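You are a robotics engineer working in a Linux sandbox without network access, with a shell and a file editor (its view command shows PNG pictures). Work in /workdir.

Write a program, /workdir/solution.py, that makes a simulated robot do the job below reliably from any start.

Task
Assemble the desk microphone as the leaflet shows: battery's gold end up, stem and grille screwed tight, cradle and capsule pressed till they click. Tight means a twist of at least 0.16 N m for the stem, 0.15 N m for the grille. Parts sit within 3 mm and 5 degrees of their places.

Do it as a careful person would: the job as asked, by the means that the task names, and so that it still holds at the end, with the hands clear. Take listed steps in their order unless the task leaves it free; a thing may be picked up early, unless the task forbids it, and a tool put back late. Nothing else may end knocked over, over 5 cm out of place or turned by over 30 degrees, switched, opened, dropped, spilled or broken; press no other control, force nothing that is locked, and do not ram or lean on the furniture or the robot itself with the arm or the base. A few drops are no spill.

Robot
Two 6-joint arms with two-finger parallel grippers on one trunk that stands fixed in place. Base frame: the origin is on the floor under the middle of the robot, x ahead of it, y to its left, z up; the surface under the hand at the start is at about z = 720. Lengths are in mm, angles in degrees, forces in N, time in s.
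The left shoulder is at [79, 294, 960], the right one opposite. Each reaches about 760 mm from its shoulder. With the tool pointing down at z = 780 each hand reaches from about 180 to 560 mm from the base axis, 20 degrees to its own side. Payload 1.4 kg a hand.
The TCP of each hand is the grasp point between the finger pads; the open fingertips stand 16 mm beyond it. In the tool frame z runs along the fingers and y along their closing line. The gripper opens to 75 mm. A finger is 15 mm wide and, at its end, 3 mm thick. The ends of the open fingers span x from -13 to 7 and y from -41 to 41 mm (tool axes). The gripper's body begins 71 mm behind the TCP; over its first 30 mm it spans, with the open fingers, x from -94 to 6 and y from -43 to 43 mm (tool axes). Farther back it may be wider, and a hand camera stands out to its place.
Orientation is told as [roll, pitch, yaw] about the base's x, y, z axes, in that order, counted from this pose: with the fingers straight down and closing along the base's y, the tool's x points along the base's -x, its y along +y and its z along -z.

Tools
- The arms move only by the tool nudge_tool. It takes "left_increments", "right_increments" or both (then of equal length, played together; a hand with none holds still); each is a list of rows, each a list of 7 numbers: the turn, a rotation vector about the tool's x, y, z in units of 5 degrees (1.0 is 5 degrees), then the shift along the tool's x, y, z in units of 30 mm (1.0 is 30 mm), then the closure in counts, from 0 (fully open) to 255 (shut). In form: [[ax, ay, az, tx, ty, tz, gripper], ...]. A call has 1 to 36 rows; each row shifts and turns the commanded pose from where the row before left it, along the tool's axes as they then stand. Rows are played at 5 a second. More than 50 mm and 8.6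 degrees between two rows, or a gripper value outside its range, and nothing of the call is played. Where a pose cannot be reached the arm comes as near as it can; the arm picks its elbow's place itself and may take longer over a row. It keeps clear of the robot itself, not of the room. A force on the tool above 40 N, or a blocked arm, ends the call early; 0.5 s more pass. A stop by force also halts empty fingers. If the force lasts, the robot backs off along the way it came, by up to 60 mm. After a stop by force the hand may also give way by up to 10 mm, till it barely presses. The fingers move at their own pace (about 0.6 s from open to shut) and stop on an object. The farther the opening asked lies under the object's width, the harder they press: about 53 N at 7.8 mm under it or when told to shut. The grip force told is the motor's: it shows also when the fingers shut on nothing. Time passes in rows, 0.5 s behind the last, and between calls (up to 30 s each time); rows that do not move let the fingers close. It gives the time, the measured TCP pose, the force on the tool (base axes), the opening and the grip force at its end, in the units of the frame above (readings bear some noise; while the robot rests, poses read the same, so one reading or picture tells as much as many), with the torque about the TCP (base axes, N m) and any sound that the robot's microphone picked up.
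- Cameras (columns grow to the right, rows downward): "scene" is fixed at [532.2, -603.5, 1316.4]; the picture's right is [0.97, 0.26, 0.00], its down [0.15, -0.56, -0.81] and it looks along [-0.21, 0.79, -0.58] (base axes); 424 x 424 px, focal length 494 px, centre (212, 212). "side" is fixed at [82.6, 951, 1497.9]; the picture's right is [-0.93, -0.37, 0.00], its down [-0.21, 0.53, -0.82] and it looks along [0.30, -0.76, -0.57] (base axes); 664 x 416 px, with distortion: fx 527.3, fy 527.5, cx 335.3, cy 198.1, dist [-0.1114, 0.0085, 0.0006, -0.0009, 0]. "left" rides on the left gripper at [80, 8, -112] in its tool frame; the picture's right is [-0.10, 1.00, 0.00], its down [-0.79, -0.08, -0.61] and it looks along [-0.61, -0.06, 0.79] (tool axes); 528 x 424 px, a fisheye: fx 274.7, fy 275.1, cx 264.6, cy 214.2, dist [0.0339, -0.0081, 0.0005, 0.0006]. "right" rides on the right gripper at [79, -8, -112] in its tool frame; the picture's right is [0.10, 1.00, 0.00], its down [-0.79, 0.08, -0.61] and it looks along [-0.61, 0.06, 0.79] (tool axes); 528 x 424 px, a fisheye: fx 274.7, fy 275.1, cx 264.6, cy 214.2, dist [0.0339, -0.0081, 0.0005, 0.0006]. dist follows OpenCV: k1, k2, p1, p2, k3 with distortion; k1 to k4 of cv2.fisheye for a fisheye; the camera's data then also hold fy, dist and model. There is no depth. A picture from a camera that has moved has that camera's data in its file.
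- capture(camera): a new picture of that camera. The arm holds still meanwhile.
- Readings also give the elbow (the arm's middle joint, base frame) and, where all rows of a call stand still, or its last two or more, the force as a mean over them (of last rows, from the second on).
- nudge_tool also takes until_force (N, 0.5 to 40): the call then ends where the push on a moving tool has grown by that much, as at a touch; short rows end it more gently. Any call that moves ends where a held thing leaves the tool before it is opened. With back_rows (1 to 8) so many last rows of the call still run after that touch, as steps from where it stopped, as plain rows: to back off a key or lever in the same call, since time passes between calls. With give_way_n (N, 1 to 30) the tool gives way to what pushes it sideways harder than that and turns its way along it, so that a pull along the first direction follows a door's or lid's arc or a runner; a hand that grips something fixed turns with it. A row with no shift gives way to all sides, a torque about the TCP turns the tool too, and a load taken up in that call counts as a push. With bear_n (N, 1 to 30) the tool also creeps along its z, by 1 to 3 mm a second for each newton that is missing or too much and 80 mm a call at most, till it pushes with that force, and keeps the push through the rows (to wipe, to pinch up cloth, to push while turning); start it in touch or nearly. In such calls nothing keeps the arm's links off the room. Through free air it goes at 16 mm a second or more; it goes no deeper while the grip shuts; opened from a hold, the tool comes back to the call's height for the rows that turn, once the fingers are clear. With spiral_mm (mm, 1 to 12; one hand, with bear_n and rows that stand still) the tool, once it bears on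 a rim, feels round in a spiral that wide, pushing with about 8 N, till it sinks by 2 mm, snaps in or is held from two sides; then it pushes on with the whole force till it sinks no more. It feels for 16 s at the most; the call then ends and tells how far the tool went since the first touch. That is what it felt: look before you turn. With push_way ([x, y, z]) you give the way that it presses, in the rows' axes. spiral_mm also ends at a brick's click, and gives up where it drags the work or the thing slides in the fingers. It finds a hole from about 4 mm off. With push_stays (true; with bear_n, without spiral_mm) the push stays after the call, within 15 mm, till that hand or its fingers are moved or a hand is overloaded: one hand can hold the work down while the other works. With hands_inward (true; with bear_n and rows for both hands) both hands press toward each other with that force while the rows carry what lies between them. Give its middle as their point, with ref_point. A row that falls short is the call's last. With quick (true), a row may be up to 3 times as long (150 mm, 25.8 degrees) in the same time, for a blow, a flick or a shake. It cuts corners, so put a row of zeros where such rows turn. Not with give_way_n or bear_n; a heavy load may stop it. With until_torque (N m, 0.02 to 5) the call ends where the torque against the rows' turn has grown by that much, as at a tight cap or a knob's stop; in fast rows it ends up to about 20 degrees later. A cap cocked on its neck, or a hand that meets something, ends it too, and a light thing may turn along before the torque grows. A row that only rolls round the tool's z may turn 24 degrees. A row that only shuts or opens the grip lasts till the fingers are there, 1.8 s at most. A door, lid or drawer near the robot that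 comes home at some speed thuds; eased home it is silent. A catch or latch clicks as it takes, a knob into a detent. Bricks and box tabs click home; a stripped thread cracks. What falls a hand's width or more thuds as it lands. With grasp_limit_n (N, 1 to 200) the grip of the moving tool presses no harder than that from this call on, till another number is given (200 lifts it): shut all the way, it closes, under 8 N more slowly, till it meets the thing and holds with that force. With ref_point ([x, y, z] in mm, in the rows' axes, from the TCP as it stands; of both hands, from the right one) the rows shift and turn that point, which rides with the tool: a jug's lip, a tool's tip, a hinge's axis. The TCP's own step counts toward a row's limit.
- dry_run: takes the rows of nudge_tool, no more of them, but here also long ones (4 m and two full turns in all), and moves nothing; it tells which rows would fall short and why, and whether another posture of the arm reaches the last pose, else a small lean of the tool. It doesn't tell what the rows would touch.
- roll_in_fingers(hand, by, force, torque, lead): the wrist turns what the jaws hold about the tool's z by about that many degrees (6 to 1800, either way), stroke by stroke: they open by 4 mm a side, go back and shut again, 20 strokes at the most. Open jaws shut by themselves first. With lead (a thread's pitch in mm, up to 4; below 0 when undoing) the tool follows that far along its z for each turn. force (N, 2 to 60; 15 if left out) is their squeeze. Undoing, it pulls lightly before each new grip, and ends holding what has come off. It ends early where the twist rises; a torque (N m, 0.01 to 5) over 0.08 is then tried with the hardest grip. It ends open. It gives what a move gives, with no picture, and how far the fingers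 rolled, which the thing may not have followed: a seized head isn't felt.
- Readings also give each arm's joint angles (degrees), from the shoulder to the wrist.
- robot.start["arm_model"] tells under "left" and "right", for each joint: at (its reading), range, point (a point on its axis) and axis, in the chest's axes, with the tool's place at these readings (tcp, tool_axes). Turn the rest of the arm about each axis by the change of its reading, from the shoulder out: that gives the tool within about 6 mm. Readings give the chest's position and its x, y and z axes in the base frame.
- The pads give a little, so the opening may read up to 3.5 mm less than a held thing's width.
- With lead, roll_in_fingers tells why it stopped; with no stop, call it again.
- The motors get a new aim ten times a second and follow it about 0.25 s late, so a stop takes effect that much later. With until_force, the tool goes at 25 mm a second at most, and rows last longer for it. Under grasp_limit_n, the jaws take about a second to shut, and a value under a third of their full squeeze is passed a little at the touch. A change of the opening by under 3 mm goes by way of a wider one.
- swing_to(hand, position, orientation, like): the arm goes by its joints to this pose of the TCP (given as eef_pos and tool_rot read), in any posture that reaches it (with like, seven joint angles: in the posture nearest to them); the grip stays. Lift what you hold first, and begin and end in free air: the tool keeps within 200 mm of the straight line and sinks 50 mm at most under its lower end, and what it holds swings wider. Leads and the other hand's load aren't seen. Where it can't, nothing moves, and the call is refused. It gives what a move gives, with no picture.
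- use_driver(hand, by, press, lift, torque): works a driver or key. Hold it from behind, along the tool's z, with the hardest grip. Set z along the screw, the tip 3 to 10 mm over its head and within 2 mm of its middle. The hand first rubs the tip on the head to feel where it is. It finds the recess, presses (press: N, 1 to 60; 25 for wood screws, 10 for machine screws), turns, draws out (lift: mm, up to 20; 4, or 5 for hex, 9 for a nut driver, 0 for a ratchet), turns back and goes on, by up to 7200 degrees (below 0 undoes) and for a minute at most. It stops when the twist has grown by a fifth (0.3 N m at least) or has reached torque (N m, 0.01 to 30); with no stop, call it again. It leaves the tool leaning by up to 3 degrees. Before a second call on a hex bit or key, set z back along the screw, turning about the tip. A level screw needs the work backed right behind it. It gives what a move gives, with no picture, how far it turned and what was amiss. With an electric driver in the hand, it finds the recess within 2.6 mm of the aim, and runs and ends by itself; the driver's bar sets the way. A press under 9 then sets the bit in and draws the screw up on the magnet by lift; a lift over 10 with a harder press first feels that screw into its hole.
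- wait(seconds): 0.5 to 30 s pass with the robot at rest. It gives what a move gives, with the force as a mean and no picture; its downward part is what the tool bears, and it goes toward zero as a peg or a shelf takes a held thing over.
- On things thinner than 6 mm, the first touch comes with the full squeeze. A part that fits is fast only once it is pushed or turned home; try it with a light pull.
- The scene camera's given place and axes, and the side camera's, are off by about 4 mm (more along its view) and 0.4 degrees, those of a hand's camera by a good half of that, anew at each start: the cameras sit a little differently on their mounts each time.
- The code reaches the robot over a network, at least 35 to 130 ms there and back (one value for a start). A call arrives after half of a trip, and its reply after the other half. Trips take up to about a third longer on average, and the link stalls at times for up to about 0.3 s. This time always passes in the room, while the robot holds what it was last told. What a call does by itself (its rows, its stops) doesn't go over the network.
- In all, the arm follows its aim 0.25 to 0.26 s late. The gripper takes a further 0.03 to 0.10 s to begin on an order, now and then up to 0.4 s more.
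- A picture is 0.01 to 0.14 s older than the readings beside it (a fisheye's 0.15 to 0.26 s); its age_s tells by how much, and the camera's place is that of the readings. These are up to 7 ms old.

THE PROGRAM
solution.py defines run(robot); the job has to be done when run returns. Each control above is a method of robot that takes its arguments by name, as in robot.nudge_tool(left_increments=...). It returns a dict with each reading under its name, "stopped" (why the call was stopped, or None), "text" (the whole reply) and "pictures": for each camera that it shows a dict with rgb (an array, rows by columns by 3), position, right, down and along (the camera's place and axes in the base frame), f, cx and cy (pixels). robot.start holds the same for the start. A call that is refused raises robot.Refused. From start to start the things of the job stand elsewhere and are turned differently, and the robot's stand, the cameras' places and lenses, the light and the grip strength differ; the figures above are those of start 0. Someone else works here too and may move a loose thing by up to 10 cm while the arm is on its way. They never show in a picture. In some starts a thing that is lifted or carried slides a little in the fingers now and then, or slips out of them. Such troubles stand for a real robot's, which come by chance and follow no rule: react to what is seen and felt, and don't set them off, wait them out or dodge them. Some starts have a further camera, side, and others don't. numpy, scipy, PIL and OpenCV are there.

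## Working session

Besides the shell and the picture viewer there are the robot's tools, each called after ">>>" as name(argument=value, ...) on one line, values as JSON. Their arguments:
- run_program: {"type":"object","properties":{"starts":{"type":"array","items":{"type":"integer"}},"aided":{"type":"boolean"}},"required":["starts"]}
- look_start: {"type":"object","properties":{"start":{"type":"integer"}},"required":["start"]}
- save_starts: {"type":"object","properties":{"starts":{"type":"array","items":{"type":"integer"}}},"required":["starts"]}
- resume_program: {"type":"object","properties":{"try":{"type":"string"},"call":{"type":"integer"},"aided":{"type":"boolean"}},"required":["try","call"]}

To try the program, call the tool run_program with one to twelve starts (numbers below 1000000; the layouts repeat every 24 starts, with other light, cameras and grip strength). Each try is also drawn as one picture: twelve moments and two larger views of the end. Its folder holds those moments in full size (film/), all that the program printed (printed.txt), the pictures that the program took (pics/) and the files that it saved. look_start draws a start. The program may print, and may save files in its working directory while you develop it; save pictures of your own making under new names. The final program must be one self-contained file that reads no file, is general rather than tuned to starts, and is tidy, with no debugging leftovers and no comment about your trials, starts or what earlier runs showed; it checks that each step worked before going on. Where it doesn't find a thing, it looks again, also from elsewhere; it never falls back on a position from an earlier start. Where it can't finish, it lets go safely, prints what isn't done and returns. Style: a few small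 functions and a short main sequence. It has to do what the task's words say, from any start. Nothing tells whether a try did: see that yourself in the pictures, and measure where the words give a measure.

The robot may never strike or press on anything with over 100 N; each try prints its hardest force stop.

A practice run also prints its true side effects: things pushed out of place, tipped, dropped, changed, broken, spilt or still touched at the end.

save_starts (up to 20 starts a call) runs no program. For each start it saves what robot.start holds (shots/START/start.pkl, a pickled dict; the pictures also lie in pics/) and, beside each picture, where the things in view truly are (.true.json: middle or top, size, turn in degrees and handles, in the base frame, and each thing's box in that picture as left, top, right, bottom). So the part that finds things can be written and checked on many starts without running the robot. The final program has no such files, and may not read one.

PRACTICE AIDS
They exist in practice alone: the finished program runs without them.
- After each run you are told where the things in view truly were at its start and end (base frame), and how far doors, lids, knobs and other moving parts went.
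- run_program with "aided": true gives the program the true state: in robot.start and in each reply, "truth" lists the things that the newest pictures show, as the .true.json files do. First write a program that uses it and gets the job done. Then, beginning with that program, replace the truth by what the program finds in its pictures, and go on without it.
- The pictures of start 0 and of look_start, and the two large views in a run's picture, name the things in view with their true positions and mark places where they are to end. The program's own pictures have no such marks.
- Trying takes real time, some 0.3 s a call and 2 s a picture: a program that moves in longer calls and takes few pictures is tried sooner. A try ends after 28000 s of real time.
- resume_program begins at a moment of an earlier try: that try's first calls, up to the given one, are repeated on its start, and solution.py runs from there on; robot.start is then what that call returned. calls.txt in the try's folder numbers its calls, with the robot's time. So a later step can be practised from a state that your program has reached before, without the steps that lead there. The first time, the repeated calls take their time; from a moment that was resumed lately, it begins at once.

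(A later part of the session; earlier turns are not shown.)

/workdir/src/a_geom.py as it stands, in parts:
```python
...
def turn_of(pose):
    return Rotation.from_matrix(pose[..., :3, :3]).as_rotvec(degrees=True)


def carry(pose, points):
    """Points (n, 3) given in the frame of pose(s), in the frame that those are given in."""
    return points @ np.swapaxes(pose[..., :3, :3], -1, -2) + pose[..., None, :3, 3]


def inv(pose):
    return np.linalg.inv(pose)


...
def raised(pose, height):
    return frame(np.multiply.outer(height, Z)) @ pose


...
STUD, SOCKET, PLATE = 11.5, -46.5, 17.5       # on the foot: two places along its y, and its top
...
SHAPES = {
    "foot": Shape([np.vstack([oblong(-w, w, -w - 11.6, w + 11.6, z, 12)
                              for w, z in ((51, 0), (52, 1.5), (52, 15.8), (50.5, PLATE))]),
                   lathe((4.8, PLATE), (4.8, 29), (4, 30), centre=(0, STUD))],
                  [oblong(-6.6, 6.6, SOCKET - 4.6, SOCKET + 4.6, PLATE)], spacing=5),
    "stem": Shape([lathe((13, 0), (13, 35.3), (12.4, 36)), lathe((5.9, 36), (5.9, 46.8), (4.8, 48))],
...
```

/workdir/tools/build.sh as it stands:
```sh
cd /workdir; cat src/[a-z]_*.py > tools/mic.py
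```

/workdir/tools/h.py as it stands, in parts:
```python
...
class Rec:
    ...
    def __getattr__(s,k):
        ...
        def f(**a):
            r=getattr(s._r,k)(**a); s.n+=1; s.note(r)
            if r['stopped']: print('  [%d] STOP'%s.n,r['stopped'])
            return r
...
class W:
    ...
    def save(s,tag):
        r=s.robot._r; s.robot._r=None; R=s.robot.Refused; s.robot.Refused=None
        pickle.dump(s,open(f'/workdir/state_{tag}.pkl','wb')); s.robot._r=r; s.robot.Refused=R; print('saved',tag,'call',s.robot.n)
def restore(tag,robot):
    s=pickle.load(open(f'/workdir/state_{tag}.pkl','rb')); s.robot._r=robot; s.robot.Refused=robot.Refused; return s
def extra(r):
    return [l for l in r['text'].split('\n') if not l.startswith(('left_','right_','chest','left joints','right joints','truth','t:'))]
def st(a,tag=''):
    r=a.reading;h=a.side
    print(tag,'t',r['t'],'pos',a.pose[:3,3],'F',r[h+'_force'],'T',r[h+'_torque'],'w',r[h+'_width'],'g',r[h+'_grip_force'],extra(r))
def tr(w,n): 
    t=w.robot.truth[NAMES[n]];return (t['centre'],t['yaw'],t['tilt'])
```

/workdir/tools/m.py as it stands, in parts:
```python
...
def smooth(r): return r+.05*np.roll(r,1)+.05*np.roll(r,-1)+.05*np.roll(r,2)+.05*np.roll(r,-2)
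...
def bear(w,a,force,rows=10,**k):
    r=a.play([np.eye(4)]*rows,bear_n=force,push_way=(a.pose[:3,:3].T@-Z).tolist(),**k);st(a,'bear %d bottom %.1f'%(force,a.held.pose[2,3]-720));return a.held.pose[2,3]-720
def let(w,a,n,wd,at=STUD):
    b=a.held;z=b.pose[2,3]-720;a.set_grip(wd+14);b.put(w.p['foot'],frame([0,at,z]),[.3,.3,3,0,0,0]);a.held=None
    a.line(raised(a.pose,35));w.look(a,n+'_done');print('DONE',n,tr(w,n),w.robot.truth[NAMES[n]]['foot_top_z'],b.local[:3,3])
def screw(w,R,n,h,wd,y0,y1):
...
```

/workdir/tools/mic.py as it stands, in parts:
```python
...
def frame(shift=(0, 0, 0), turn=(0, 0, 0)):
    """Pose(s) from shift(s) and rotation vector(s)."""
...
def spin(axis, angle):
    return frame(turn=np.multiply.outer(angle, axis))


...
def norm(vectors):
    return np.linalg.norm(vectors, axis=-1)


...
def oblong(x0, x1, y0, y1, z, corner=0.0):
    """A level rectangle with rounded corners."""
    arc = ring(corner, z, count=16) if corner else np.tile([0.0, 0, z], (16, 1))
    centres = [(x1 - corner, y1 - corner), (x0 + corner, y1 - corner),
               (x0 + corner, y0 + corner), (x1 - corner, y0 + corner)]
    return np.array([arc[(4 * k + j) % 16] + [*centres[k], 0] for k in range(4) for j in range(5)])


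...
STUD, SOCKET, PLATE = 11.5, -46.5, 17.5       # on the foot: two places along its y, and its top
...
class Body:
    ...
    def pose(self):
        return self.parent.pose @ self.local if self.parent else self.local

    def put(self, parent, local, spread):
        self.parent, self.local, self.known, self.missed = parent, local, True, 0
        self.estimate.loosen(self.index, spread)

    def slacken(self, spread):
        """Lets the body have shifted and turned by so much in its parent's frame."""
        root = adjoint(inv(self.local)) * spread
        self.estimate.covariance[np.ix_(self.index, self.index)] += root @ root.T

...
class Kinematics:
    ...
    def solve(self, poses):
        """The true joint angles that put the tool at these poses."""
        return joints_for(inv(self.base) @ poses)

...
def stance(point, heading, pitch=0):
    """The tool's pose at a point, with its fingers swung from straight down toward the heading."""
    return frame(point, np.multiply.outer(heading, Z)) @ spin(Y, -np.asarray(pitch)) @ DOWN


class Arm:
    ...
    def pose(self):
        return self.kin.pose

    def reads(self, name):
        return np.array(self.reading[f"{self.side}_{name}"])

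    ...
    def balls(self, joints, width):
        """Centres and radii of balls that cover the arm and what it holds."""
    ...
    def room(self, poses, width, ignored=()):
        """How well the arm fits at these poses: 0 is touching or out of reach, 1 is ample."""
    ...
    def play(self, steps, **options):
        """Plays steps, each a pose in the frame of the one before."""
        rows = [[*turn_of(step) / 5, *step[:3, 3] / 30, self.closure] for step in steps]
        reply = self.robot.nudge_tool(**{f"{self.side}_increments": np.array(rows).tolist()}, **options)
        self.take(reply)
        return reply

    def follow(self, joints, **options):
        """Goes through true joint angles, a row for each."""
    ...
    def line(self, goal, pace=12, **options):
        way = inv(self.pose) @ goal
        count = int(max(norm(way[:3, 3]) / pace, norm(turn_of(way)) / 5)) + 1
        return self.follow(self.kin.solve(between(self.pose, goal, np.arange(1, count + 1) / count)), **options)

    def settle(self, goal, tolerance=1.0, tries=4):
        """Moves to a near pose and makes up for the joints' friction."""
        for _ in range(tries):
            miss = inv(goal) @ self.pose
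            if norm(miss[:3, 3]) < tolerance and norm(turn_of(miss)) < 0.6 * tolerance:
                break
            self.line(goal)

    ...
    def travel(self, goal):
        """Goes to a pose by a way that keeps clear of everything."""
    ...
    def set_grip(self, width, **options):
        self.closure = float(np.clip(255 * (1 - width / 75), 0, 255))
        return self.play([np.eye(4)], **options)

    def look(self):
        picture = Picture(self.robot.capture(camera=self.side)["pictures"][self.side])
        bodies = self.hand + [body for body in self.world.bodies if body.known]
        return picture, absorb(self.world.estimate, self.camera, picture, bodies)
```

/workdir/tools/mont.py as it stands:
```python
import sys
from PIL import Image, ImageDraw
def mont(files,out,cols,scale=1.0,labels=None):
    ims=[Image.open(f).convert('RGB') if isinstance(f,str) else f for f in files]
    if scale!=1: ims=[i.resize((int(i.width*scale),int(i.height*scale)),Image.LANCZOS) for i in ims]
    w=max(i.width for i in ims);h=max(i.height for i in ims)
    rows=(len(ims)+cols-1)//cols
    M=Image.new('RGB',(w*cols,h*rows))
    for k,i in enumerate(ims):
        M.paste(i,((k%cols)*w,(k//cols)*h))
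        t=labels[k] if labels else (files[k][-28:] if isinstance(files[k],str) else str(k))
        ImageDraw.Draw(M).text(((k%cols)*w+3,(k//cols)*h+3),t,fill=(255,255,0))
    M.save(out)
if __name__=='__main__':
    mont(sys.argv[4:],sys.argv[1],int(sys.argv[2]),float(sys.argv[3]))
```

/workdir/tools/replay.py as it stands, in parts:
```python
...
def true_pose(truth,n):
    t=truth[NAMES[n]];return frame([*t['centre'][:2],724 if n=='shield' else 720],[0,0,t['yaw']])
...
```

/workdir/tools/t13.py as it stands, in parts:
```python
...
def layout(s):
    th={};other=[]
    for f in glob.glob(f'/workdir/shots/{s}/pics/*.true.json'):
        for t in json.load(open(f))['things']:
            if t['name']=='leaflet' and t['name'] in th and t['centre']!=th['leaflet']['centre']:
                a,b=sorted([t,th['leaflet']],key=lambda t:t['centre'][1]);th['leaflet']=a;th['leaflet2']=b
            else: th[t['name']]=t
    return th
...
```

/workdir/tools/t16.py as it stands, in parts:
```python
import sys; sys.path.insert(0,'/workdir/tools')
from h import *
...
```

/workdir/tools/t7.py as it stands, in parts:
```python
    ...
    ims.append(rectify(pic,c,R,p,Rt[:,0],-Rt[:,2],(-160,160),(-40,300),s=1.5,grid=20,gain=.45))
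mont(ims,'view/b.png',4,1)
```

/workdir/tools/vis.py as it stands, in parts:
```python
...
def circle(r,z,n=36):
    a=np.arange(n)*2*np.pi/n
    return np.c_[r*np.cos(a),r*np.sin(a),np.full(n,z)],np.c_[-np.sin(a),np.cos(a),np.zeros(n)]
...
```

```bash
cd /workdir; head -c 600 runs/019_start23/printed.txt; ls runs/019_start23 runs/019_start23/film; python3 tools/mont.py view/a.png 2 0.7 runs/019_start23/o55*.png runs/019_start23/o56*.png runs/019_start23/o58*.png $(ls runs/019_start23/film/* | tail -1)
```

```text
75 0.43876072007697964 -65.0
  look 53 hold jump [ 0.56 -0.59 -0.93] hand:0.78/0.89 hand:0.86/0.81 foot:0.83/0.88 body:0.74/0.86 crad:0.49/0.45 gril:0.46/0.44 shie:0.73/0.30! stem:0.57/0.59 leaf:0.83/0.97
  look 54 hold jump [1.24 0.78 0.09] hand:0.80/0.90 hand:0.90/0.98 foot:0.81/0.92 body:0.73/0.45 crad:0.50/0.43 gril:0.62/0.44 shie:0.90/0.94 stem:0.61/0.73 leaf:0.85/0.92
  look 55 hold jump [-0.04 -0.13  0.8 ] hand:0.80/0.89 hand:0.90/0.95 foot:0.83/0.93 body:0.85/0.85 crad:0.52/0.37 gril:0.57/0.46 shie:0.92/1.00 stem:0.61/0.75 leaf:0.85/0.92
miss [-1.39  0.3  -0.32]
held t 734.5 pos [352.5runs/019_start23:
calls.txt
film
film.png
o53_hold.png
o54_hold.png
o55_hold.png
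o56_held.png
o57_top.png
o58_top.png
pics
printed.txt
solution.py

runs/019_start23/film:
00_702s.png
01_702s.png
02_702s.png
03_744s.png
04_744s.png
05_744s.png
06_744s.png
07_744s.png
08_744s.png
09_756s.png
10_756s.png
11_756s.png
```

View /workdir/view/a.png

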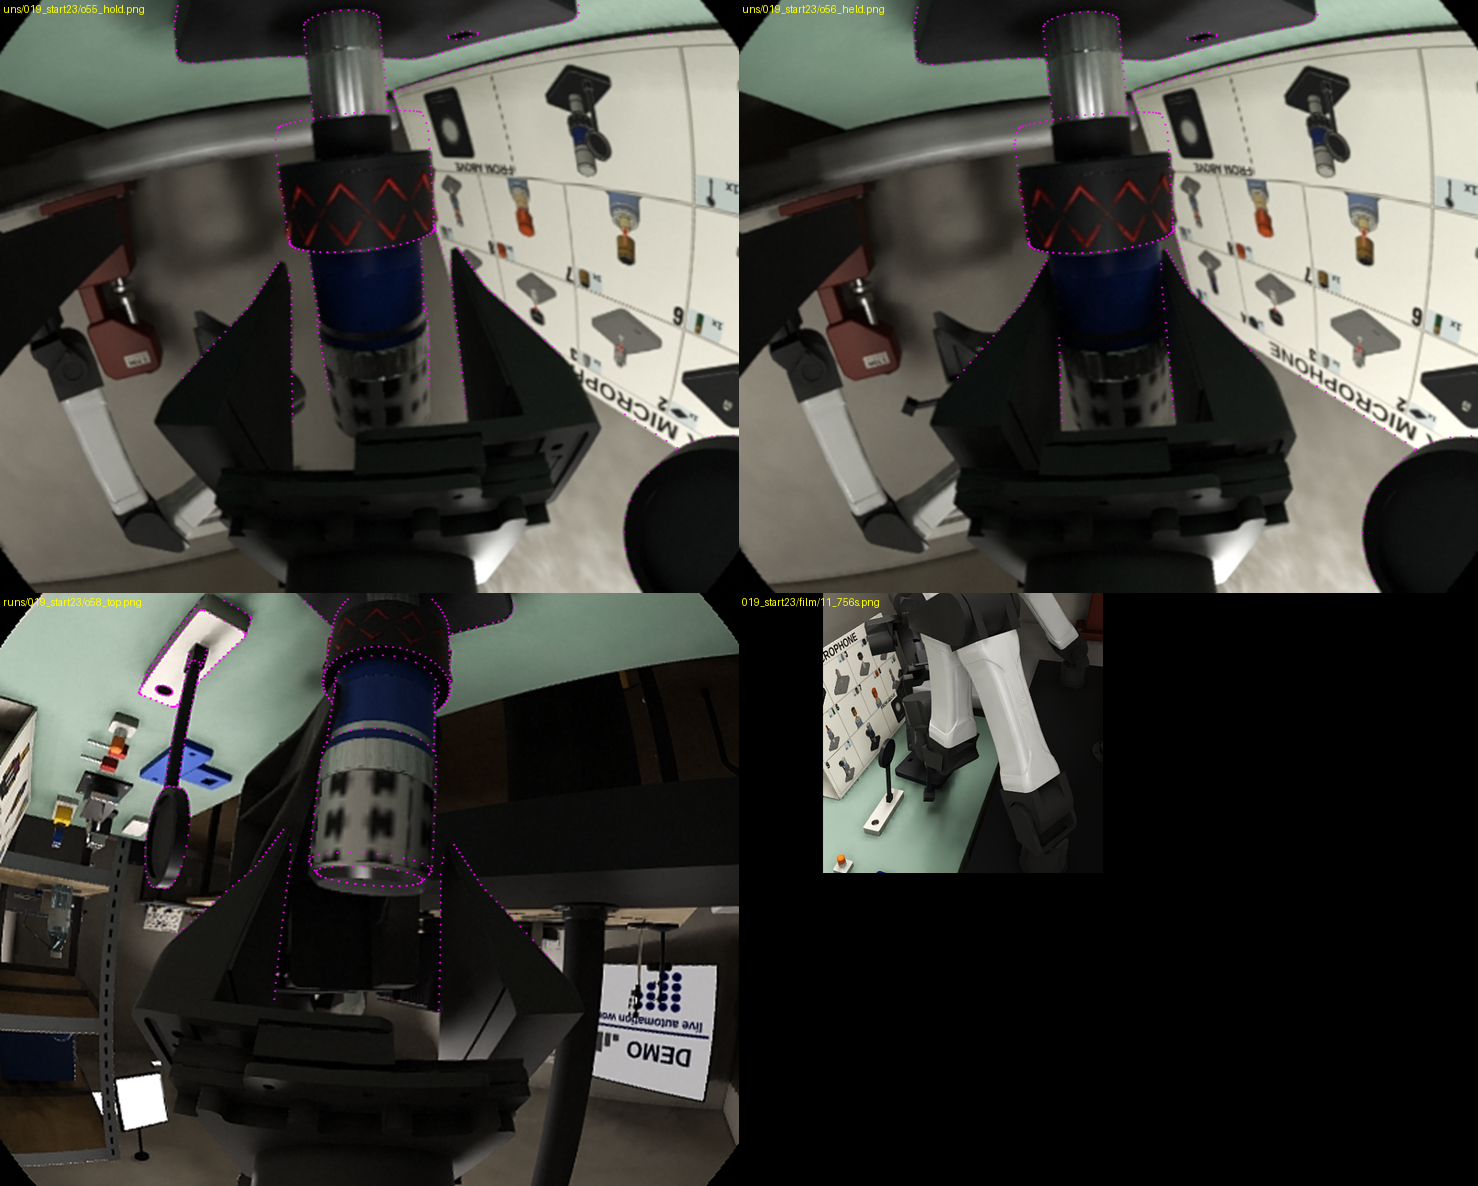

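```bash
cd /workdir; cat > solution.py <<'E'
import sys; sys.path.insert(0,'/workdir/tools')
from m import *
def run(robot):
    w=restore('n',robot); L,R=w.arms; P=w.p
    ax=lambda z:(P['foot'].pose@frame([0,STUD,z]))[:3,3]
    c=lambda y,z,p=0: R.kin.solve(stance(ax(z),y,p))
    def rep(tag):
        w.robot.capture(camera='right');g,b,cr=[tr(w,n)[1] for n in('grille','body','cradle')]
        print(tag,'T',R.reads('torque'),'F',R.reads('force'),'LT',L.reads('torque'),'g-b',(g-b)%360,'body',b,'cradle',cr,tr(w,'grille'),extra(R.reading))
    L.set_grip(60)
    G=lambda d:stance(ax(104),-65,75)@frame([0,0,-d])
    L.line(G(20));w.look(L,'hold');L.line(G(14));L.line(G(11));w.look(L,'hold');print('miss',(inv(G(11))@L.pose)[:3,3])
    L.set_grip(0,grasp_limit_n=200);st(L,'held');w.look(L,'held')
    b,rb=L.balls(L.kin.solve(L.pose),42);ys=np.arange(-70,141,5.)
    a,ra=R.balls(c(ys,174,0),54);print((norm(a[:,:,None]-b)-ra[:,None]-rb).min((1,2)).round())
    y=-25;p=0
    w.arms=[R];R.set_grip(56);R.travel(stance(ax(260),y,p));w.look(R,'top')
    for z in(220,195,180,176,174):R.line(stance(ax(z),y,p))
    w.look(R,'top');R.set_grip(0,grasp_limit_n=200);rep('gripped');w.save('o')
    for k in range(14):
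        R.follow(c([y-3*k-3]*2,R.pose[2,3]-720,p),bear_n=3);rep(k)
        if R.reads('torque')[2]>.6: break
    R.set_grip(56);rep('open')
E
```

```text
(no output)
```

>>> resume_program(try="019_start23", call=389, aided=true)

```text
start 23: the program ran to its end; ended at 766 s after 39 calls; force stops 0; side effects: mic body is still touched; picture: runs/020_start23/film.png
truly, at the start (base frame, mm): cast foot middle [367.0, 3.0, 735.0], turned 83.0 degrees; microphone body middle [319.0, 124.0, 755.0], turned -130.0 degrees; battery middle [298.0, -140.0, 745.0], turned -166.0 degrees; foam sleeve middle [250.0, -46.0, 736.0], turned 147.0 degrees; pop shield middle [400.0, 141.0, 812.0], turned -90.0 degrees; stem middle [253.0, -109.0, 744.0], turned -69.0 degrees; shock cradle middle [342.0, 223.0, 740.0], turned -11.0 degrees; capsule middle [478.0, 34.0, 736.0], turned 166.0 degrees; grille middle [370.0, -128.0, 743.0], turned 128.0 degrees; link plug middle [410.0, 315.0, 740.0], turned -90.0 degrees; leaflet middle [572.0, -52.0, 867.0], turned -91.0 degrees; camera bracket middle [300.0, 377.0, 725.0], turned -94.0 degrees; lock pin middle [414.0, 380.0, 727.0], turned -90.0 degrees; lock pin middle [414.0, 435.0, 727.0], turned -90.0 degrees; thumb nut middle [261.0, 510.0, 733.0], turned -90.0 degrees
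truly, at the end (base frame, mm): cast foot middle [367.0, 4.0, 735.0], turned 81.0 degrees; microphone body middle [355.0, 6.0, 827.0], turned 134.0 degrees; pop shield middle [393.0, 141.0, 812.0], turned -90.0 degrees; stem middle [356.0, 6.0, 762.0], turned -10.0 degrees; shock cradle middle [356.0, 6.0, 795.0], turned -149.0 degrees; grille middle [355.0, 6.0, 877.0], turned -49.0 degrees; leaflet middle [572.0, -52.0, 867.0], turned -91.0 degrees; link plug middle [410.0, 315.0, 740.0], turned -90.0 degrees; camera bracket middle [300.0, 377.0, 725.0], turned -94.0 degrees
  look 57 hold jump [-0.47 -0.89 -0.23] hand:0.79/0.88 hand:0.90/0.93 foot:0.82/0.84 body:0.84/0.70 crad:0.55/0.50 gril:0.59/0.59 shie:0.86/0.94 stem:0.61/0.74 leaf:0.85/0.97
  look 58 hold jump [1.47 1.22 0.23] hand:0.83/0.91 hand:0.90/0.95 foot:0.81/0.82 body:0.84/0.55 crad:0.52/0.30! gril:0.60/0.67 stem:0.59/0.77 leaf:0.84/0.95
miss [ 0.35  1.88 -1.3 ]
held t 740.7 pos [351.49  16.13 826.76] F [-0.9, 2.0, 1.9] T [0.14, 0.05, 0.01] w 41.2 g 55.3 []
  look 59 held jump [-0.46 -0.33 -0.04] hand:0.79/0.89 hand:0.73/0.67 foot:0.80/0.82 crad:0.49/0.26! stem:0.54/0.63 leaf:0.83/0.93
[ 3.  3.  5.  8. 12. 15. 12. 10.  8.  6.  5.  3.  3.  3.  2.  2.  0. -1. -3. -5. -8. -8. -8. -8. -6. -3. -3. -4. -4. -4. -3. -4. -5. -8. -9. -8. -8. -6. -8. -8. -8. -7. -5.]
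  look 60 top jump [-1.52  1.84  1.51] hand:0.85/0.86 hand:0.86/0.91 foot:0.55/0.61 hold:0.43/0.44 crad:0.39/0.35 gril:0.56/0.43 shie:0.64/0.69 leaf:0.74/1.00
  look 61 top jump [-0.62  0.28 -4.02] hand:0.88/0.93 hand:0.90/0.98 foot:0.47/0.49 hold:0.15/0.04! body:0.76/0.86 crad:0.30/0.23 gril:0.66/0.77 shie:0.15/0.06! leaf:0.56/0.47
gripped T [ 0.02 -0.02 -0.04] F [ 0.  -0.8  0.9] LT [0.14 0.05 0.01] g-b 196.0 body 137.0 cradle -149.0 ([356.0, 5.0, 877.0], -27.0, 0) []
saved o call 410
0 T [-0.18  0.    0.19] F [3.8 2.8 5. ] LT [0.14 0.05 0.01] g-b 195.0 body 137.0 cradle -149.0 ([356.0, 5.0, 877.0], -28.0, 0) []
1 T [-0.24 -0.02  0.24] F [2.7 3.9 4.6] LT [0.14 0.05 0.01] g-b 191.0 body 137.0 cradle -149.0 ([356.0, 5.0, 877.0], -32.0, 0) []
2 T [-0.18 -0.04  0.2 ] F [1.4 1.1 3.9] LT [0.14 0.05 0.01] g-b 188.0 body 137.0 cradle -149.0 ([356.0, 5.0, 877.0], -35.0, 0) []
3 T [-0.1   0.07  0.29] F [2.8 1.4 4.8] LT [0.14 0.05 0.01] g-b 185.0 body 137.0 cradle -149.0 ([356.0, 5.0, 877.0], -38.0, 0) []
4 T [-0.08 -0.04  0.32] F [2.2 1.  4.4] LT [0.14 0.05 0.01] g-b 182.0 body 137.0 cradle -149.0 ([356.0, 5.0, 877.0], -41.0, 0) []
5 T [-0.15 -0.1   0.27] F [1.6 1.  5.5] LT [0.14 0.05 0.01] g-b 179.0 body 137.0 cradle -149.0 ([356.0, 5.0, 877.0], -44.0, 0) []
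6 T [-0.17  0.06  0.59] F [2.7 0.2 5. ] LT [0.14 0.05 0.01] g-b 177.0 body 137.0 cradle -149.0 ([355.0, 5.0, 877.0], -46.0, 0) []
7 T [-0.01 -0.12  0.62] F [ 0.3 -1.1  4.7] LT [0.14 0.05 0.01] g-b 177.0 body 134.0 cradle -149.0 ([355.0, 6.0, 877.0], -49.0, 0) []
open T [-0.02  0.02  0.04] F [-1.5 -0.7  2.6] LT [0.14 0.05 0.01] g-b 177.0 body 134.0 cradle -149.0 ([355.0, 6.0, 877.0], -49.0, 0) []
```

```bash
cd /workdir; cat > solution.py <<'E'
import sys; sys.path.insert(0,'/workdir/tools')
from m import *
def run(robot):
    w=restore('m',robot); L,R=w.arms; P=w.p
    c=lambda y,z: R.kin.solve(stance((P['foot'].pose@frame([0,STUD,z]))[:3,3],y))
    def rep(tag):
        w.robot.capture(camera='right');g,b,cr=[tr(w,n)[1] for n in('grille','body','cradle')]
        print(tag,'T',R.reads('torque'),'F',R.reads('force'),'g-b',(g-b)%360,'body',b,'cradle',cr,'foot',tr(w,'foot'),tr(w,'grille'),extra(R.reading))
    R.follow(c([100],162));R.set_grip(0,grasp_limit_n=200);y=100
    step=lambda d:inv(R.pose)@frame((P['foot'].pose@frame([0,STUD,0]))[:3,3])@spin(Z,-d)@frame(-(P['foot'].pose@frame([0,STUD,0]))[:3,3])@R.pose
    for q in(.15,.2,.25,.3):
        R.play([np.eye(4)]*10,bear_n=30,push_stays=True);rep('bear')
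        R.play([step(2)]*18,bear_n=30,until_torque=q);rep(q)
    R.play([np.eye(4)]*6,bear_n=1);rep('ease')
    R.set_grip(60);rep('open')
E
```

```text
(no output)
```

>>> resume_program(try="016_start23", call=372, aided=true)

```text
start 23: the program ran to its end; ended at 748 s after 22 calls; force stops 0; side effects: mic grille is still touched; picture: runs/021_start23/film.png
truly, at the start (base frame, mm): cast foot middle [367.0, 3.0, 735.0], turned 83.0 degrees; microphone body middle [319.0, 124.0, 755.0], turned -130.0 degrees; battery middle [298.0, -140.0, 745.0], turned -166.0 degrees; foam sleeve middle [250.0, -46.0, 736.0], turned 147.0 degrees; pop shield middle [400.0, 141.0, 812.0], turned -90.0 degrees; stem middle [253.0, -109.0, 744.0], turned -69.0 degrees; shock cradle middle [342.0, 223.0, 740.0], turned -11.0 degrees; capsule middle [478.0, 34.0, 736.0], turned 166.0 degrees; grille middle [370.0, -128.0, 743.0], turned 128.0 degrees; link plug middle [410.0, 315.0, 740.0], turned -90.0 degrees; leaflet middle [572.0, -52.0, 867.0], turned -91.0 degrees; camera bracket middle [300.0, 377.0, 725.0], turned -94.0 degrees; lock pin middle [414.0, 380.0, 727.0], turned -90.0 degrees; lock pin middle [414.0, 435.0, 727.0], turned -90.0 degrees; thumb nut middle [261.0, 510.0, 733.0], turned -90.0 degrees
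truly, at the end (base frame, mm): cast foot middle [367.0, 4.0, 735.0], turned 81.0 degrees; microphone body middle [356.0, 7.0, 827.0], turned 31.0 degrees; pop shield middle [393.0, 141.0, 812.0], turned -90.0 degrees; stem middle [356.0, 6.0, 762.0], turned -10.0 degrees; shock cradle middle [356.0, 6.0, 795.0], turned 139.0 degrees; grille middle [356.0, 7.0, 877.0], turned -152.0 degrees; leaflet middle [572.0, -52.0, 867.0], turned -91.0 degrees; camera bracket middle [300.0, 377.0, 725.0], turned -94.0 degrees; thumb nut middle [261.0, 510.0, 733.0], turned -90.0 degrees; lock pin middle [414.0, 380.0, 727.0], turned -90.0 degrees; lock pin middle [414.0, 435.0, 727.0], turned -90.0 degrees; link plug middle [410.0, 315.0, 740.0], turned -90.0 degrees; leaflet middle [569.0, 560.0, 867.0], turned -90.0 degrees; spacer plate middle [271.0, 750.0, 726.0], turned -87.0 degrees; gripper body middle [353.0, 750.0, 753.0], turned -92.0 degrees
bear T [-0.33  0.69  0.01] F [ 0.2  2.5 19.9] g-b 196.0 body 137.0 cradle -149.0 foot ([367.0, 4.0, 735.0], 81.0, 0) ([354.0, 4.0, 877.0], -27.0, 1) []
  [377] STOP stopped in row 11 (right hand): the torque grew by the amount asked; the commanded pose is now the measured one
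0.15 T [-0.04  0.17  0.03] F [2.7 3.6 3.5] g-b 189.0 body 128.0 cradle -155.0 foot ([367.0, 4.0, 735.0], 81.0, 0) ([353.0, 5.0, 877.0], -43.0, 2) ['stopped in row 11 (right hand): the torque grew by the amount asked; the commanded pose is now the measured one']
bear T [-0.32  0.71  0.06] F [-0.3  2.1 22.2] g-b 188.0 body 128.0 cradle -155.0 foot ([367.0, 4.0, 735.0], 81.0, 0) ([353.0, 4.0, 877.0], -44.0, 3) []
0.2 T [-0.21  0.69  0.12] F [-3.8 -4.1 30.6] g-b 181.0 body 101.0 cradle -170.0 foot ([367.0, 4.0, 735.0], 81.0, 0) ([354.0, 5.0, 877.0], -78.0, 1) []
bear T [-0.19  0.78  0.08] F [-2.9 -2.9 30.1] g-b 180.0 body 101.0 cradle -170.0 foot ([367.0, 4.0, 735.0], 81.0, 0) ([354.0, 6.0, 877.0], -79.0, 1) []
0.25 T [-0.43  0.34  0.09] F [-1.1 -2.9 30.5] g-b 177.0 body 68.0 cradle 168.0 foot ([367.0, 4.0, 735.0], 81.0, 0) ([355.0, 6.0, 877.0], -115.0, 0) []
bear T [-0.53  0.33  0.08] F [-1.4 -3.8 31.4] g-b 177.0 body 68.0 cradle 168.0 foot ([367.0, 4.0, 735.0], 81.0, 0) ([356.0, 6.0, 877.0], -115.0, 0) []
0.3 T [-0.69  0.23  0.14] F [-2.4 -4.8 31.3] g-b 177.0 body 33.0 cradle 140.0 foot ([367.0, 4.0, 735.0], 81.0, 0) ([356.0, 6.0, 877.0], -150.0, 0) []
ease T [-0.12 -0.05  0.16] F [-1.  -4.9 16.6] g-b 177.0 body 31.0 cradle 139.0 foot ([367.0, 4.0, 735.0], 81.0, 0) ([356.0, 7.0, 877.0], -152.0, 0) []
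open T [ 0.07 -0.02  0.04] F [-3.  -3.2  1.1] g-b 177.0 body 31.0 cradle 139.0 foot ([367.0, 4.0, 735.0], 81.0, 0) ([356.0, 7.0, 877.0], -152.0, 0) []
```

```bash
cd /workdir; sed -i 's|"cradle": Shape(.*|"cradle": Shape([lathe((12, 0), (12, 12)), lathe((26.7, 12), (26.7, 40.7))], [ring(22.1, 41), ring(26.7, 40.7)]),|' src/a_geom.py; sh tools/build.sh; cat > solution.py <<'E'
import sys; sys.path.insert(0,'/workdir/tools')
from m import *
def run(robot):
    w=restore('m',robot); L,R=w.arms; P=w.p
    P['cradle'].shape=SHAPES['cradle']
    R.line(raised(R.pose,50));R.travel(R.rest)
    b=P['shield'];b.put(None,true_pose(w.robot.truth,'shield')@frame([0,0,0]),np.zeros(6));b.put(P['holder'],frame([0,0,4]),[.3,.3,.3,3,3,3]);print(tr(w,'shield'),b.pose[:3,3])
    a=L;Gs=stance(158*Z,np.array([0,180.]),0);seat=P['foot'].pose@frame([0,SOCKET,4])
    print(a.room(b.pose@Gs,30,[b]),a.room(seat@Gs,24,[b]))
    G=Gs[a.room(b.pose@Gs,30,[b]).argmax()];goal=lambda:b.pose@G
    a.set_grip(40);a.travel(goal()@frame(-60*Z));w.look(a,'sh');print(turn_of(b.local),b.pose[:3,3])
    for d in(40,25):a.line(goal()@frame(-d*Z))
    w.look(a,'sh');print(turn_of(b.local))
    for d in(12,5,0):a.line(goal()@frame(-d*Z))
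    w.look(a,'sh');print(turn_of(b.local),(inv(goal())@a.pose)[:3,3]);a.settle(goal())
    a.set_grip(0,grasp_limit_n=200);st(a,'shut')
    l=inv(a.pose)@b.pose;b.put(a.kin,l,np.zeros(6));b.slacken([.8,.8,.6,1,1,1]);a.held=b
    a.line(raised(a.pose,12),pace=4);st(a,'up');a.line(raised(a.pose,30));w.look(a,'held');print('in hand',(l@inv(b.local))[:3,3],turn_of(l@inv(b.local)),tr(w,'shield'),carry(b.pose,np.array([[0,0,88.]])))
    w.save('p')
    f=P['foot'];sp=lambda y,z:f.pose@frame([0,SOCKET,z])@spin(Z,y)@inv(b.local)
    a.held=None;room=a.room(sp(np.array([0,180.]),4),24,[b]);a.held=b;y=180*room.argmax();print(room)
    a.travel(sp(y,60));w.look(a,'over')
    for d in(24,15,10,6,3):
        a.line(sp(y,17.5+d))
        if d in(15,6,3): w.look(a,'near');print((inv(f.pose@frame([0,SOCKET,17.5+d]))@b.pose)[:3,3],tr(w,'shield'),carry(b.pose,np.array([[0,0,88.]])))
    w.save('q')
    for F in(3,6,10):z=bear(w,a,F,8)
    w.look(a,'in');print(tr(w,'shield'),w.robot.truth['pop shield']['foot_top_z'])
    if z<12:
        a.set_grip(24);a.held=None;b.put(f,frame([0,SOCKET,z])@spin(Z,y),[.3,.3,1,3,3,3]);a.line(raised(a.pose,50));w.look(a,'done');print(tr(w,'shield'),w.robot.truth['pop shield']['foot_top_z'],(f.pose@frame([0,SOCKET,0]))[:3,3])
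E
```

```text
(no output)
```

>>> resume_program(try="016_start23", call=372, aided=true)

```text
start 23: the program ran to its end; ended at 759 s after 42 calls; force stops 0; side effects: none; picture: runs/022_start23/film.png
truly, at the start (base frame, mm): cast foot middle [367.0, 3.0, 735.0], turned 83.0 degrees; microphone body middle [319.0, 124.0, 755.0], turned -130.0 degrees; battery middle [298.0, -140.0, 745.0], turned -166.0 degrees; foam sleeve middle [250.0, -46.0, 736.0], turned 147.0 degrees; pop shield middle [400.0, 141.0, 812.0], turned -90.0 degrees; stem middle [253.0, -109.0, 744.0], turned -69.0 degrees; shock cradle middle [342.0, 223.0, 740.0], turned -11.0 degrees; capsule middle [478.0, 34.0, 736.0], turned 166.0 degrees; grille middle [370.0, -128.0, 743.0], turned 128.0 degrees; link plug middle [410.0, 315.0, 740.0], turned -90.0 degrees; leaflet middle [572.0, -52.0, 867.0], turned -91.0 degrees; camera bracket middle [300.0, 377.0, 725.0], turned -94.0 degrees; lock pin middle [414.0, 380.0, 727.0], turned -90.0 degrees; lock pin middle [414.0, 435.0, 727.0], turned -90.0 degrees; thumb nut middle [261.0, 510.0, 733.0], turned -90.0 degrees
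truly, at the end (base frame, mm): cast foot middle [367.0, 4.0, 735.0], turned 81.0 degrees; microphone body middle [356.0, 6.0, 827.0], turned 137.0 degrees; pop shield middle [413.0, -3.0, 812.0], turned -99.0 degrees; stem middle [356.0, 6.0, 762.0], turned -10.0 degrees; shock cradle middle [356.0, 6.0, 795.0], turned -149.0 degrees; grille middle [356.0, 6.0, 877.0], turned -27.0 degrees; leaflet middle [572.0, -52.0, 867.0], turned -91.0 degrees; link plug middle [410.0, 315.0, 740.0], turned -90.0 degrees; lock pin middle [414.0, 380.0, 727.0], turned -90.0 degrees; camera bracket middle [300.0, 377.0, 725.0], turned -94.0 degrees
hold:0.80/0.93 crad:0.65/0.60 shie:0.70/0.49 stem:0.39/0.26 leaf:0.68/0.89
[4.67 0.23 0.56]
  look 55 sh jump [-0.08 -0.35  0.34] hand:0.60/0.70 hand:0.81/0.70 foot:0.83/0.96 hold:0.81/0.91 crad:0.62/0.55 shie:0.65/0.60 stem:0.58/0.66 leaf:0.68/0.97
[4.7  0.26 0.65] [ 1.26 -0.52  0.29]
shut t 735.1 pos [385.32 141.   879.81] F [-0.6, 0.4, 0.6] T [0.01, -0.02, -0.02] w 5.8 g 54.7 []
up t 736.5 pos [385.23 140.65 889.75] F [0.0, -1.3, -1.4] T [-0.04, -0.02, -0.03] w 5.8 g 55.1 []
  look 56 held jump [ 0.34  0.74 -1.47] hand:0.53/0.46 hand:0.76/0.47 foot:0.84/0.97 hold:0.81/0.98 shie:0.71/0.62 leaf:0.71/0.98
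in hand [1.36 1.04 0.4 ] [-0.22  0.68  0.95] ([391.0, 141.0, 853.0], -90.0, 5) [[390.6  139.79 852.33]]
saved p call 395
[0.09 0.86]
  look 57 over jump [ 1.24 -0.38  1.29] hand:0.83/0.84 hand:0.79/0.58 foot:0.79/0.94 hold:0.80/0.62 body:0.81/1.00 crad:0.63/0.76 gril:0.50/0.30! shie:0.56/0.58 leaf:0.73/0.98
  look 58 near jump [-0.67  0.62 -0.37] hand:0.81/0.90 hand:0.77/0.68 foot:0.77/0.93 hold:0.81/0.69 body:0.78/0.94 crad:0.65/0.67 gril:0.37/0.26! shie:0.53/0.48 leaf:0.73/0.98
[10.32 13.61  3.06] ([404.0, 8.0, 844.0], -99.0, 2) [[403.45   6.5  843.49]]
  look 59 near jump [-0.46  0.77 -0.63] hand:0.81/0.94 hand:0.77/0.69 foot:0.75/0.91 hold:0.80/0.66 body:0.79/0.83 crad:0.64/0.66 gril:0.37/0.29! shie:0.55/0.44 leaf:0.71/0.97
[1.22 2.14 1.3 ] ([413.0, -1.0, 834.0], -100.0, 1) [[411.51  -1.84 832.79]]
  look 60 near jump [-0.81 -0.79  1.74] hand:0.81/0.90 hand:0.76/0.68 foot:0.72/0.87 hold:0.76/0.65 body:0.77/1.00 crad:0.63/0.68 gril:0.41/0.27! shie:0.55/0.44 leaf:0.70/0.97
[-1.08 -0.69  2.31] ([414.0, -2.0, 830.0], -100.0, 1) [[413.52  -3.95 830.81]]
saved q call 407
bear 3 bottom 4.6 t 751.2 pos [411.63  -4.07 880.63] F [4.8, -5.6, 3.6] T [-0.01, 0.11, -0.01] w 5.8 g 55.5 []
bear 6 bottom 3.8 t 753.3 pos [411.73  -3.18 879.86] F [4.2, -4.3, 7.1] T [0.04, 0.23, 0.04] w 5.8 g 55.0 []
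bear 10 bottom 2.6 t 755.5 pos [411.24  -3.   878.59] F [1.2, -2.0, 8.9] T [0.03, 0.36, 0.03] w 5.8 g 55.0 []
  look 61 in jump [-0.27  0.72  1.02] hand:0.81/0.87 hand:0.80/0.71 foot:0.73/0.86 hold:0.79/0.62 body:0.73/0.80 crad:0.67/0.70 gril:0.38/0.28! shie:0.51/0.29! leaf:0.71/1.00
([412.0, -3.0, 812.0], -100.0, 1) [724.0, 901.0]
  look 62 done jump [-0.65 -0.45 -0.32] hand:0.83/0.91 hand:0.77/0.60 foot:0.75/0.85 hold:0.74/0.65 body:0.79/0.89 crad:0.66/0.70 gril:0.37/0.29! shie:0.59/0.61 leaf:0.71/1.00
([413.0, -3.0, 812.0], -99.0, 0) [724.0, 900.0] [413.    -2.99 720.  ]
```

```bash
cd /workdir; sed -i "s|            if r\['stopped'\]: print('  \[%d\] STOP'%s.n,r\['stopped'\])|            if k!='capture' and k!='dry_run' and extra(r): print('  [%d]'%s.n,' / '.join(extra(r))[:260])|" tools/h.py; cat > solution.py <<'E'
import sys; sys.path.insert(0,'/workdir/tools')
from m import *
def run(robot):
    w=restore('g',robot); L,R=w.arms; P=w.p;a=R;b=a.held
    def rep(): w.robot.capture(camera='right');print('    ',tr(w,'capsule'),tr(w,'body'),tr(w,'battery'))
    for f in(3,4,6): z=bear(w,a,f,7);rep()
    g=a.pose.copy()
    a.set_grip(32);rep()
    b.put(P['foot'],frame([0,STUD,138]),[.3,.3,1,0,0,0]);a.held=None
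    a.line(raised(a.pose,30));a.set_grip(0);w.look(a,'top')
    top=(P['foot'].pose@frame([0,STUD,170]))[:3,3];hs=np.arange(0,360,10.)
    cs=stance(top+15.4*Z,hs);h=hs[smooth(a.room(cs,0,[b])).argmax()]
    a.travel(stance(top+45*Z,h));w.look(a,'top')
    for d in(30,24,20):a.line(stance(top+d*Z,h))
    for f in(2,4,6,9,12,16):
        a.play([np.eye(4)]*6,bear_n=f);st(a,f);rep()
    a.line(raised(a.pose,30));rep()
E
```

```text
(no output)
```

>>> resume_program(try="016_start23", call=205, aided=true)

```text
start 23: the program ran to its end; ended at 395 s after 31 calls; force stops 0; side effects: mic capsule is still touched; picture: runs/023_start23/film.png
truly, at the start (base frame, mm): cast foot middle [367.0, 3.0, 735.0], turned 83.0 degrees; microphone body middle [319.0, 124.0, 755.0], turned -130.0 degrees; battery middle [298.0, -140.0, 745.0], turned -166.0 degrees; foam sleeve middle [250.0, -46.0, 736.0], turned 147.0 degrees; pop shield middle [400.0, 141.0, 812.0], turned -90.0 degrees; stem middle [253.0, -109.0, 744.0], turned -69.0 degrees; shock cradle middle [342.0, 223.0, 740.0], turned -11.0 degrees; capsule middle [478.0, 34.0, 736.0], turned 166.0 degrees; grille middle [370.0, -128.0, 743.0], turned 128.0 degrees; link plug middle [410.0, 315.0, 740.0], turned -90.0 degrees; leaflet middle [572.0, -52.0, 867.0], turned -91.0 degrees; camera bracket middle [300.0, 377.0, 725.0], turned -94.0 degrees; lock pin middle [414.0, 380.0, 727.0], turned -90.0 degrees; lock pin middle [414.0, 435.0, 727.0], turned -90.0 degrees; thumb nut middle [261.0, 510.0, 733.0], turned -90.0 degrees
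truly, at the end (base frame, mm): cast foot middle [367.0, 4.0, 735.0], turned 81.0 degrees; microphone body middle [356.0, 6.0, 827.0], turned 172.0 degrees; battery middle [356.0, 5.0, 850.0], turned -11.0 degrees; foam sleeve middle [250.0, -46.0, 736.0], turned 147.0 degrees; pop shield middle [393.0, 141.0, 812.0], turned -90.0 degrees; stem middle [355.0, 5.0, 762.0], turned -10.0 degrees; shock cradle middle [356.0, 5.0, 795.0], turned -118.0 degrees; capsule middle [356.0, 6.0, 872.0], turned -88.0 degrees; grille middle [370.0, -128.0, 743.0], turned 128.0 degrees; leaflet middle [572.0, -52.0, 867.0], turned -91.0 degrees; camera bracket middle [300.0, 377.0, 725.0], turned -94.0 degrees; thumb nut middle [261.0, 510.0, 733.0], turned -90.0 degrees; lock pin middle [414.0, 380.0, 727.0], turned -90.0 degrees; lock pin middle [414.0, 435.0, 727.0], turned -90.0 degrees; link plug middle [410.0, 315.0, 740.0], turned -90.0 degrees; leaflet middle [569.0, 560.0, 867.0], turned -90.0 degrees
bear 3 bottom 142.4 t 366.7 pos [356.68   6.48 889.92] F [-0.9, -0.4, 0.9] T [-0.03, 0.02, -0.02] w 24.5 g 55.1 []
     ([357.0, 7.0, 878.0], -88.0, 1) ([356.0, 6.0, 827.0], 173.0, 1) ([357.0, 6.0, 851.0], -8.0, 2)
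bear 4 bottom 142.1 t 368.7 pos [357.43   8.29 889.6 ] F [-1.7, -1.1, 5.7] T [-0.13, 0.07, -0.06] w 24.5 g 54.8 []
     ([358.0, 9.0, 878.0], -88.0, 2) ([356.0, 7.0, 828.0], 173.0, 3) ([357.0, 8.0, 851.0], -8.0, 4)
bear 6 bottom 141.8 t 370.7 pos [357.95   9.7  889.3 ] F [-0.7, -1.4, 6.5] T [-0.19, 0.11, -0.03] w 24.5 g 54.9 []
     ([358.0, 10.0, 878.0], -88.0, 2) ([357.0, 7.0, 828.0], 173.0, 5) ([358.0, 9.0, 852.0], -8.0, 6)
     ([355.0, 4.0, 874.0], -87.0, 0) ([355.0, 5.0, 827.0], 174.0, 0) ([355.0, 5.0, 850.0], -9.0, 0)
  [215] heard: snap
  look 38 top jump [ 0.3  -0.23 -0.2 ] hand:0.51/0.17! hand:0.37/0.31 foot:0.88/1.00 hold:0.71/0.86 body:0.68/0.60 crad:0.59/0.40 shie:0.84/0.82 caps:0.79/0.56 leaf:0.80/1.00
  look 39 top jump [ 0.38 -2.17  0.56] hand:0.57/0.45 hand:0.46/0.50 foot:0.81/0.96 hold:0.77/0.94 slee:0.80/0.94 body:0.70/0.68 crad:0.59/0.53 gril:0.60/0.86 shie:0.85/0.82 caps:0.79/0.71 leaf:0.70/1.00
2 t 384.7 pos [356.19   4.58 903.69] F [0.4, 2.0, 1.7] T [-0.01, 0.0, -0.01] w 0.0 g 42.0 []
     ([356.0, 6.0, 872.0], -88.0, 0) ([356.0, 6.0, 827.0], 172.0, 0) ([356.0, 5.0, 850.0], -11.0, 0)
4 t 386.5 pos [356.4    4.4  903.23] F [-0.3, -1.5, 2.7] T [-0.05, 0.09, -0.03] w 0.0 g 42.8 []
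     ([356.0, 6.0, 872.0], -88.0, 0) ([356.0, 5.0, 827.0], 172.0, 0) ([356.0, 5.0, 850.0], -11.0, 0)
6 t 388.3 pos [356.62   5.01 902.96] F [1.5, 3.1, 8.6] T [-0.04, 0.15, -0.02] w 0.0 g 41.8 []
     ([356.0, 6.0, 872.0], -88.0, 0) ([356.0, 6.0, 827.0], 172.0, 0) ([356.0, 5.0, 850.0], -11.0, 0)
9 t 390.2 pos [357.42   4.72 902.36] F [0.0, 0.2, 10.4] T [0.0, 0.11, 0.01] w 0.0 g 42.4 []
     ([357.0, 6.0, 872.0], -88.0, 1) ([356.0, 6.0, 827.0], 172.0, 1) ([357.0, 5.0, 850.0], -11.0, 1)
12 t 392.0 pos [357.61   4.74 901.91] F [-1.3, 1.6, 12.1] T [-0.06, 0.09, -0.01] w 0.0 g 42.8 []
     ([357.0, 6.0, 872.0], -88.0, 1) ([356.0, 6.0, 827.0], 172.0, 1) ([357.0, 5.0, 850.0], -11.0, 1)
16 t 393.8 pos [357.1    4.79 901.15] F [-2.2, -0.4, 14.5] T [-0.13, 0.16, 0.01] w 0.0 g 42.4 []
     ([357.0, 6.0, 872.0], -88.0, 1) ([357.0, 6.0, 827.0], 172.0, 1) ([357.0, 5.0, 850.0], -11.0, 1)
     ([356.0, 6.0, 872.0], -88.0, 0) ([356.0, 6.0, 827.0], 172.0, 0) ([356.0, 5.0, 850.0], -11.0, 0)
```

```bash
cd /workdir; cat > tools/t17.py <<'E'
import sys; sys.path.insert(0,'/workdir/tools')
from t13 import *
import matplotlib
E
cat > tools/t17.py <<'E'
import sys; sys.path.insert(0,'/workdir/tools')
from t13 import *
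kit=set(NAMES.values())
im=np.full((4*330,6*260,3),255,np.uint8)
for s in range(24):
    th=layout(s);H=true_pose(th,'holder')
    f=lambda t:(inv(H)@[*t['centre'],1])[:2].round()
    print(s,'yaw',th['pop shield']['yaw'],[(n,f(t).astype(int).tolist(),int(t['yaw']-th['pop shield']['yaw'])) for n,t in th.items() if n.startswith('leaf')],[(n[:6],f(t).astype(int).tolist(),int(t['foot_top_z'][1]-720)) for n,t in th.items() if n not in kit and not n.startswith('leaf') and norm(f(t))<330],[n for n in NAMES if NAMES[n] not in th],[n for n,t in th.items() if t['tilt'] and n in kit])
    o=np.array([260*(s%6),330*(s//6)]);P=lambda p:tuple((o+np.array([p[0]/3.5+5,(650-p[1])/3.5])).astype(int).tolist())
    for n,t in th.items():
        w,d=t['size'][:2];q=carry(frame(t['centre'],[0,0,t['yaw']]),oblong(-w/2,w/2,-d/2,d/2,0))
        cv2.polylines(im,[np.array([P(p) for p in q])],True,(0,0,255) if n=='cast foot' else (0,0,0) if n in kit or n=='leaflet2' else (255,0,0))
    for y in(300,-300):cv2.circle(im,P([60,y]),20,(0,160,0))
    cv2.putText(im,str(s),P([0,0]),0,.6,(0,0,0))
cv2.imwrite('view/b.png',im)
E
python3 tools/t17.py; python3 tools/mont.py view/a.png 8 0.45 $(for s in $(seq 0 23); do echo shots/$s/pics/000_scene.png; done)
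```

```text
0 yaw -90.0 [('leaflet', [115, 154], 0)] [('camera', [-236, -100], 10), ('link p', [-174, 10], 37), ('lock p', [-294, 14], 15)] [] []
1 yaw -45.0 [('leaflet', [131, 168], 0), ('leaflet2', [-419, 168], 0)] [('link p', [-174, 10], 37), ('camera', [-236, -100], 10), ('lock p', [-294, 14], 15)] [] []
2 yaw -90.0 [] [('camera', [-236, -100], 10), ('link p', [-174, 10], 37), ('lock p', [-239, 14], 15)] ['leaflet'] []
3 yaw -90.0 [('leaflet', [162, 173], 0)] [('link p', [-174, 10], 37), ('camera', [-236, -100], 10), ('lock p', [-239, 14], 15)] [] []
4 yaw -90.0 [('leaflet', [131, 169], 0)] [('link p', [-174, 10], 37), ('camera', [-236, -100], 10), ('lock p', [-294, 14], 15)] [] []
5 yaw -90.0 [('leaflet', [64, 151], 0)] [('link p', [-174, 10], 37), ('camera', [-236, -100], 10), ('lock p', [-294, 14], 15)] [] []
6 yaw -90.0 [('leaflet', [134, 168], 2)] [('link p', [-174, 10], 37), ('camera', [-236, -100], 10), ('lock p', [-294, 14], 15)] [] []
7 yaw -90.0 [('leaflet', [131, 169], 0)] [('link p', [-174, 10], 37), ('camera', [-236, -100], 10), ('lock p', [-294, 14], 15)] [] []
8 yaw -45.0 [('leaflet', [131, 168], 0), ('leaflet2', [-419, 168], 0)] [('link p', [-174, 10], 37), ('camera', [-236, -100], 10), ('lock p', [-294, 14], 15)] [] []
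9 yaw -90.0 [('leaflet', [171, 167], 0)] [('link p', [-174, 10], 37), ('camera', [-236, -100], 10), ('lock p', [-294, 14], 15)] [] []
10 yaw -90.0 [('leaflet', [176, 173], 0)] [('camera', [-236, -100], 10), ('link p', [-174, 10], 37), ('lock p', [-294, 14], 15)] [] []
11 yaw -90.0 [('leaflet', [131, 169], 0)] [('camera', [-236, -100], 10), ('link p', [-174, 10], 37), ('lock p', [-294, 14], 15)] [] []
12 yaw -90.0 [('leaflet', [167, 154], 1)] [('camera', [-236, -100], 10), ('link p', [-174, 10], 37), ('lock p', [-294, 14], 15)] [] []
13 yaw -90.0 [('leaflet', [147, 147], 0), ('leaflet2', [-419, 169], 0)] [('link p', [-174, 10], 37), ('camera', [-236, -100], 10), ('lock p', [-294, 14], 15)] [] []
14 yaw -90.0 [('leaflet', [131, 169], 0), ('leaflet2', [-419, 169], 0)] [('link p', [-174, 10], 37), ('lock p', [-294, 14], 15), ('camera', [-236, -100], 10)] [] []
15 yaw -90.0 [('leaflet', [182, 140], -8)] [('camera', [-236, -100], 10), ('link p', [-174, 10], 37), ('lock p', [-294, 14], 15)] [] []
16 yaw -90.0 [] [('camera', [-236, -100], 10), ('lock p', [-239, 14], 15), ('link p', [-174, 10], 37)] ['leaflet'] []
17 yaw -90.0 [('leaflet', [143, 161], 0)] [('camera', [-236, -100], 10), ('link p', [-174, 10], 37), ('lock p', [-294, 14], 15)] [] []
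18 yaw -90.0 [('leaflet', [131, 169], 0)] [('link p', [-174, 10], 37), ('camera', [-236, -100], 10), ('lock p', [-294, 14], 15)] [] []
19 yaw -90.0 [('leaflet', [131, 169], 0)] [('link p', [-174, 10], 37), ('camera', [-236, -100], 10), ('lock p', [-294, 14], 15)] [] []
20 yaw -90.0 [] [('camera', [-236, -100], 10), ('link p', [-174, 10], 37), ('lock p', [-294, 14], 15)] ['leaflet'] []
21 yaw -90.0 [('leaflet', [157, 175], 0)] [('link p', [-174, 10], 37), ('camera', [-236, -100], 10), ('lock p', [-294, 14], 15)] [] []
22 yaw -90.0 [('leaflet', [81, 152], 0)] [('camera', [-236, -100], 10), ('link p', [-174, 10], 37), ('lock p', [-294, 14], 15)] [] []
23 yaw -90.0 [('leaflet', [193, 172], -1)] [('link p', [-174, 10], 37), ('camera', [-236, -100], 10), ('lock p', [-294, 14], 15)] [] []
```

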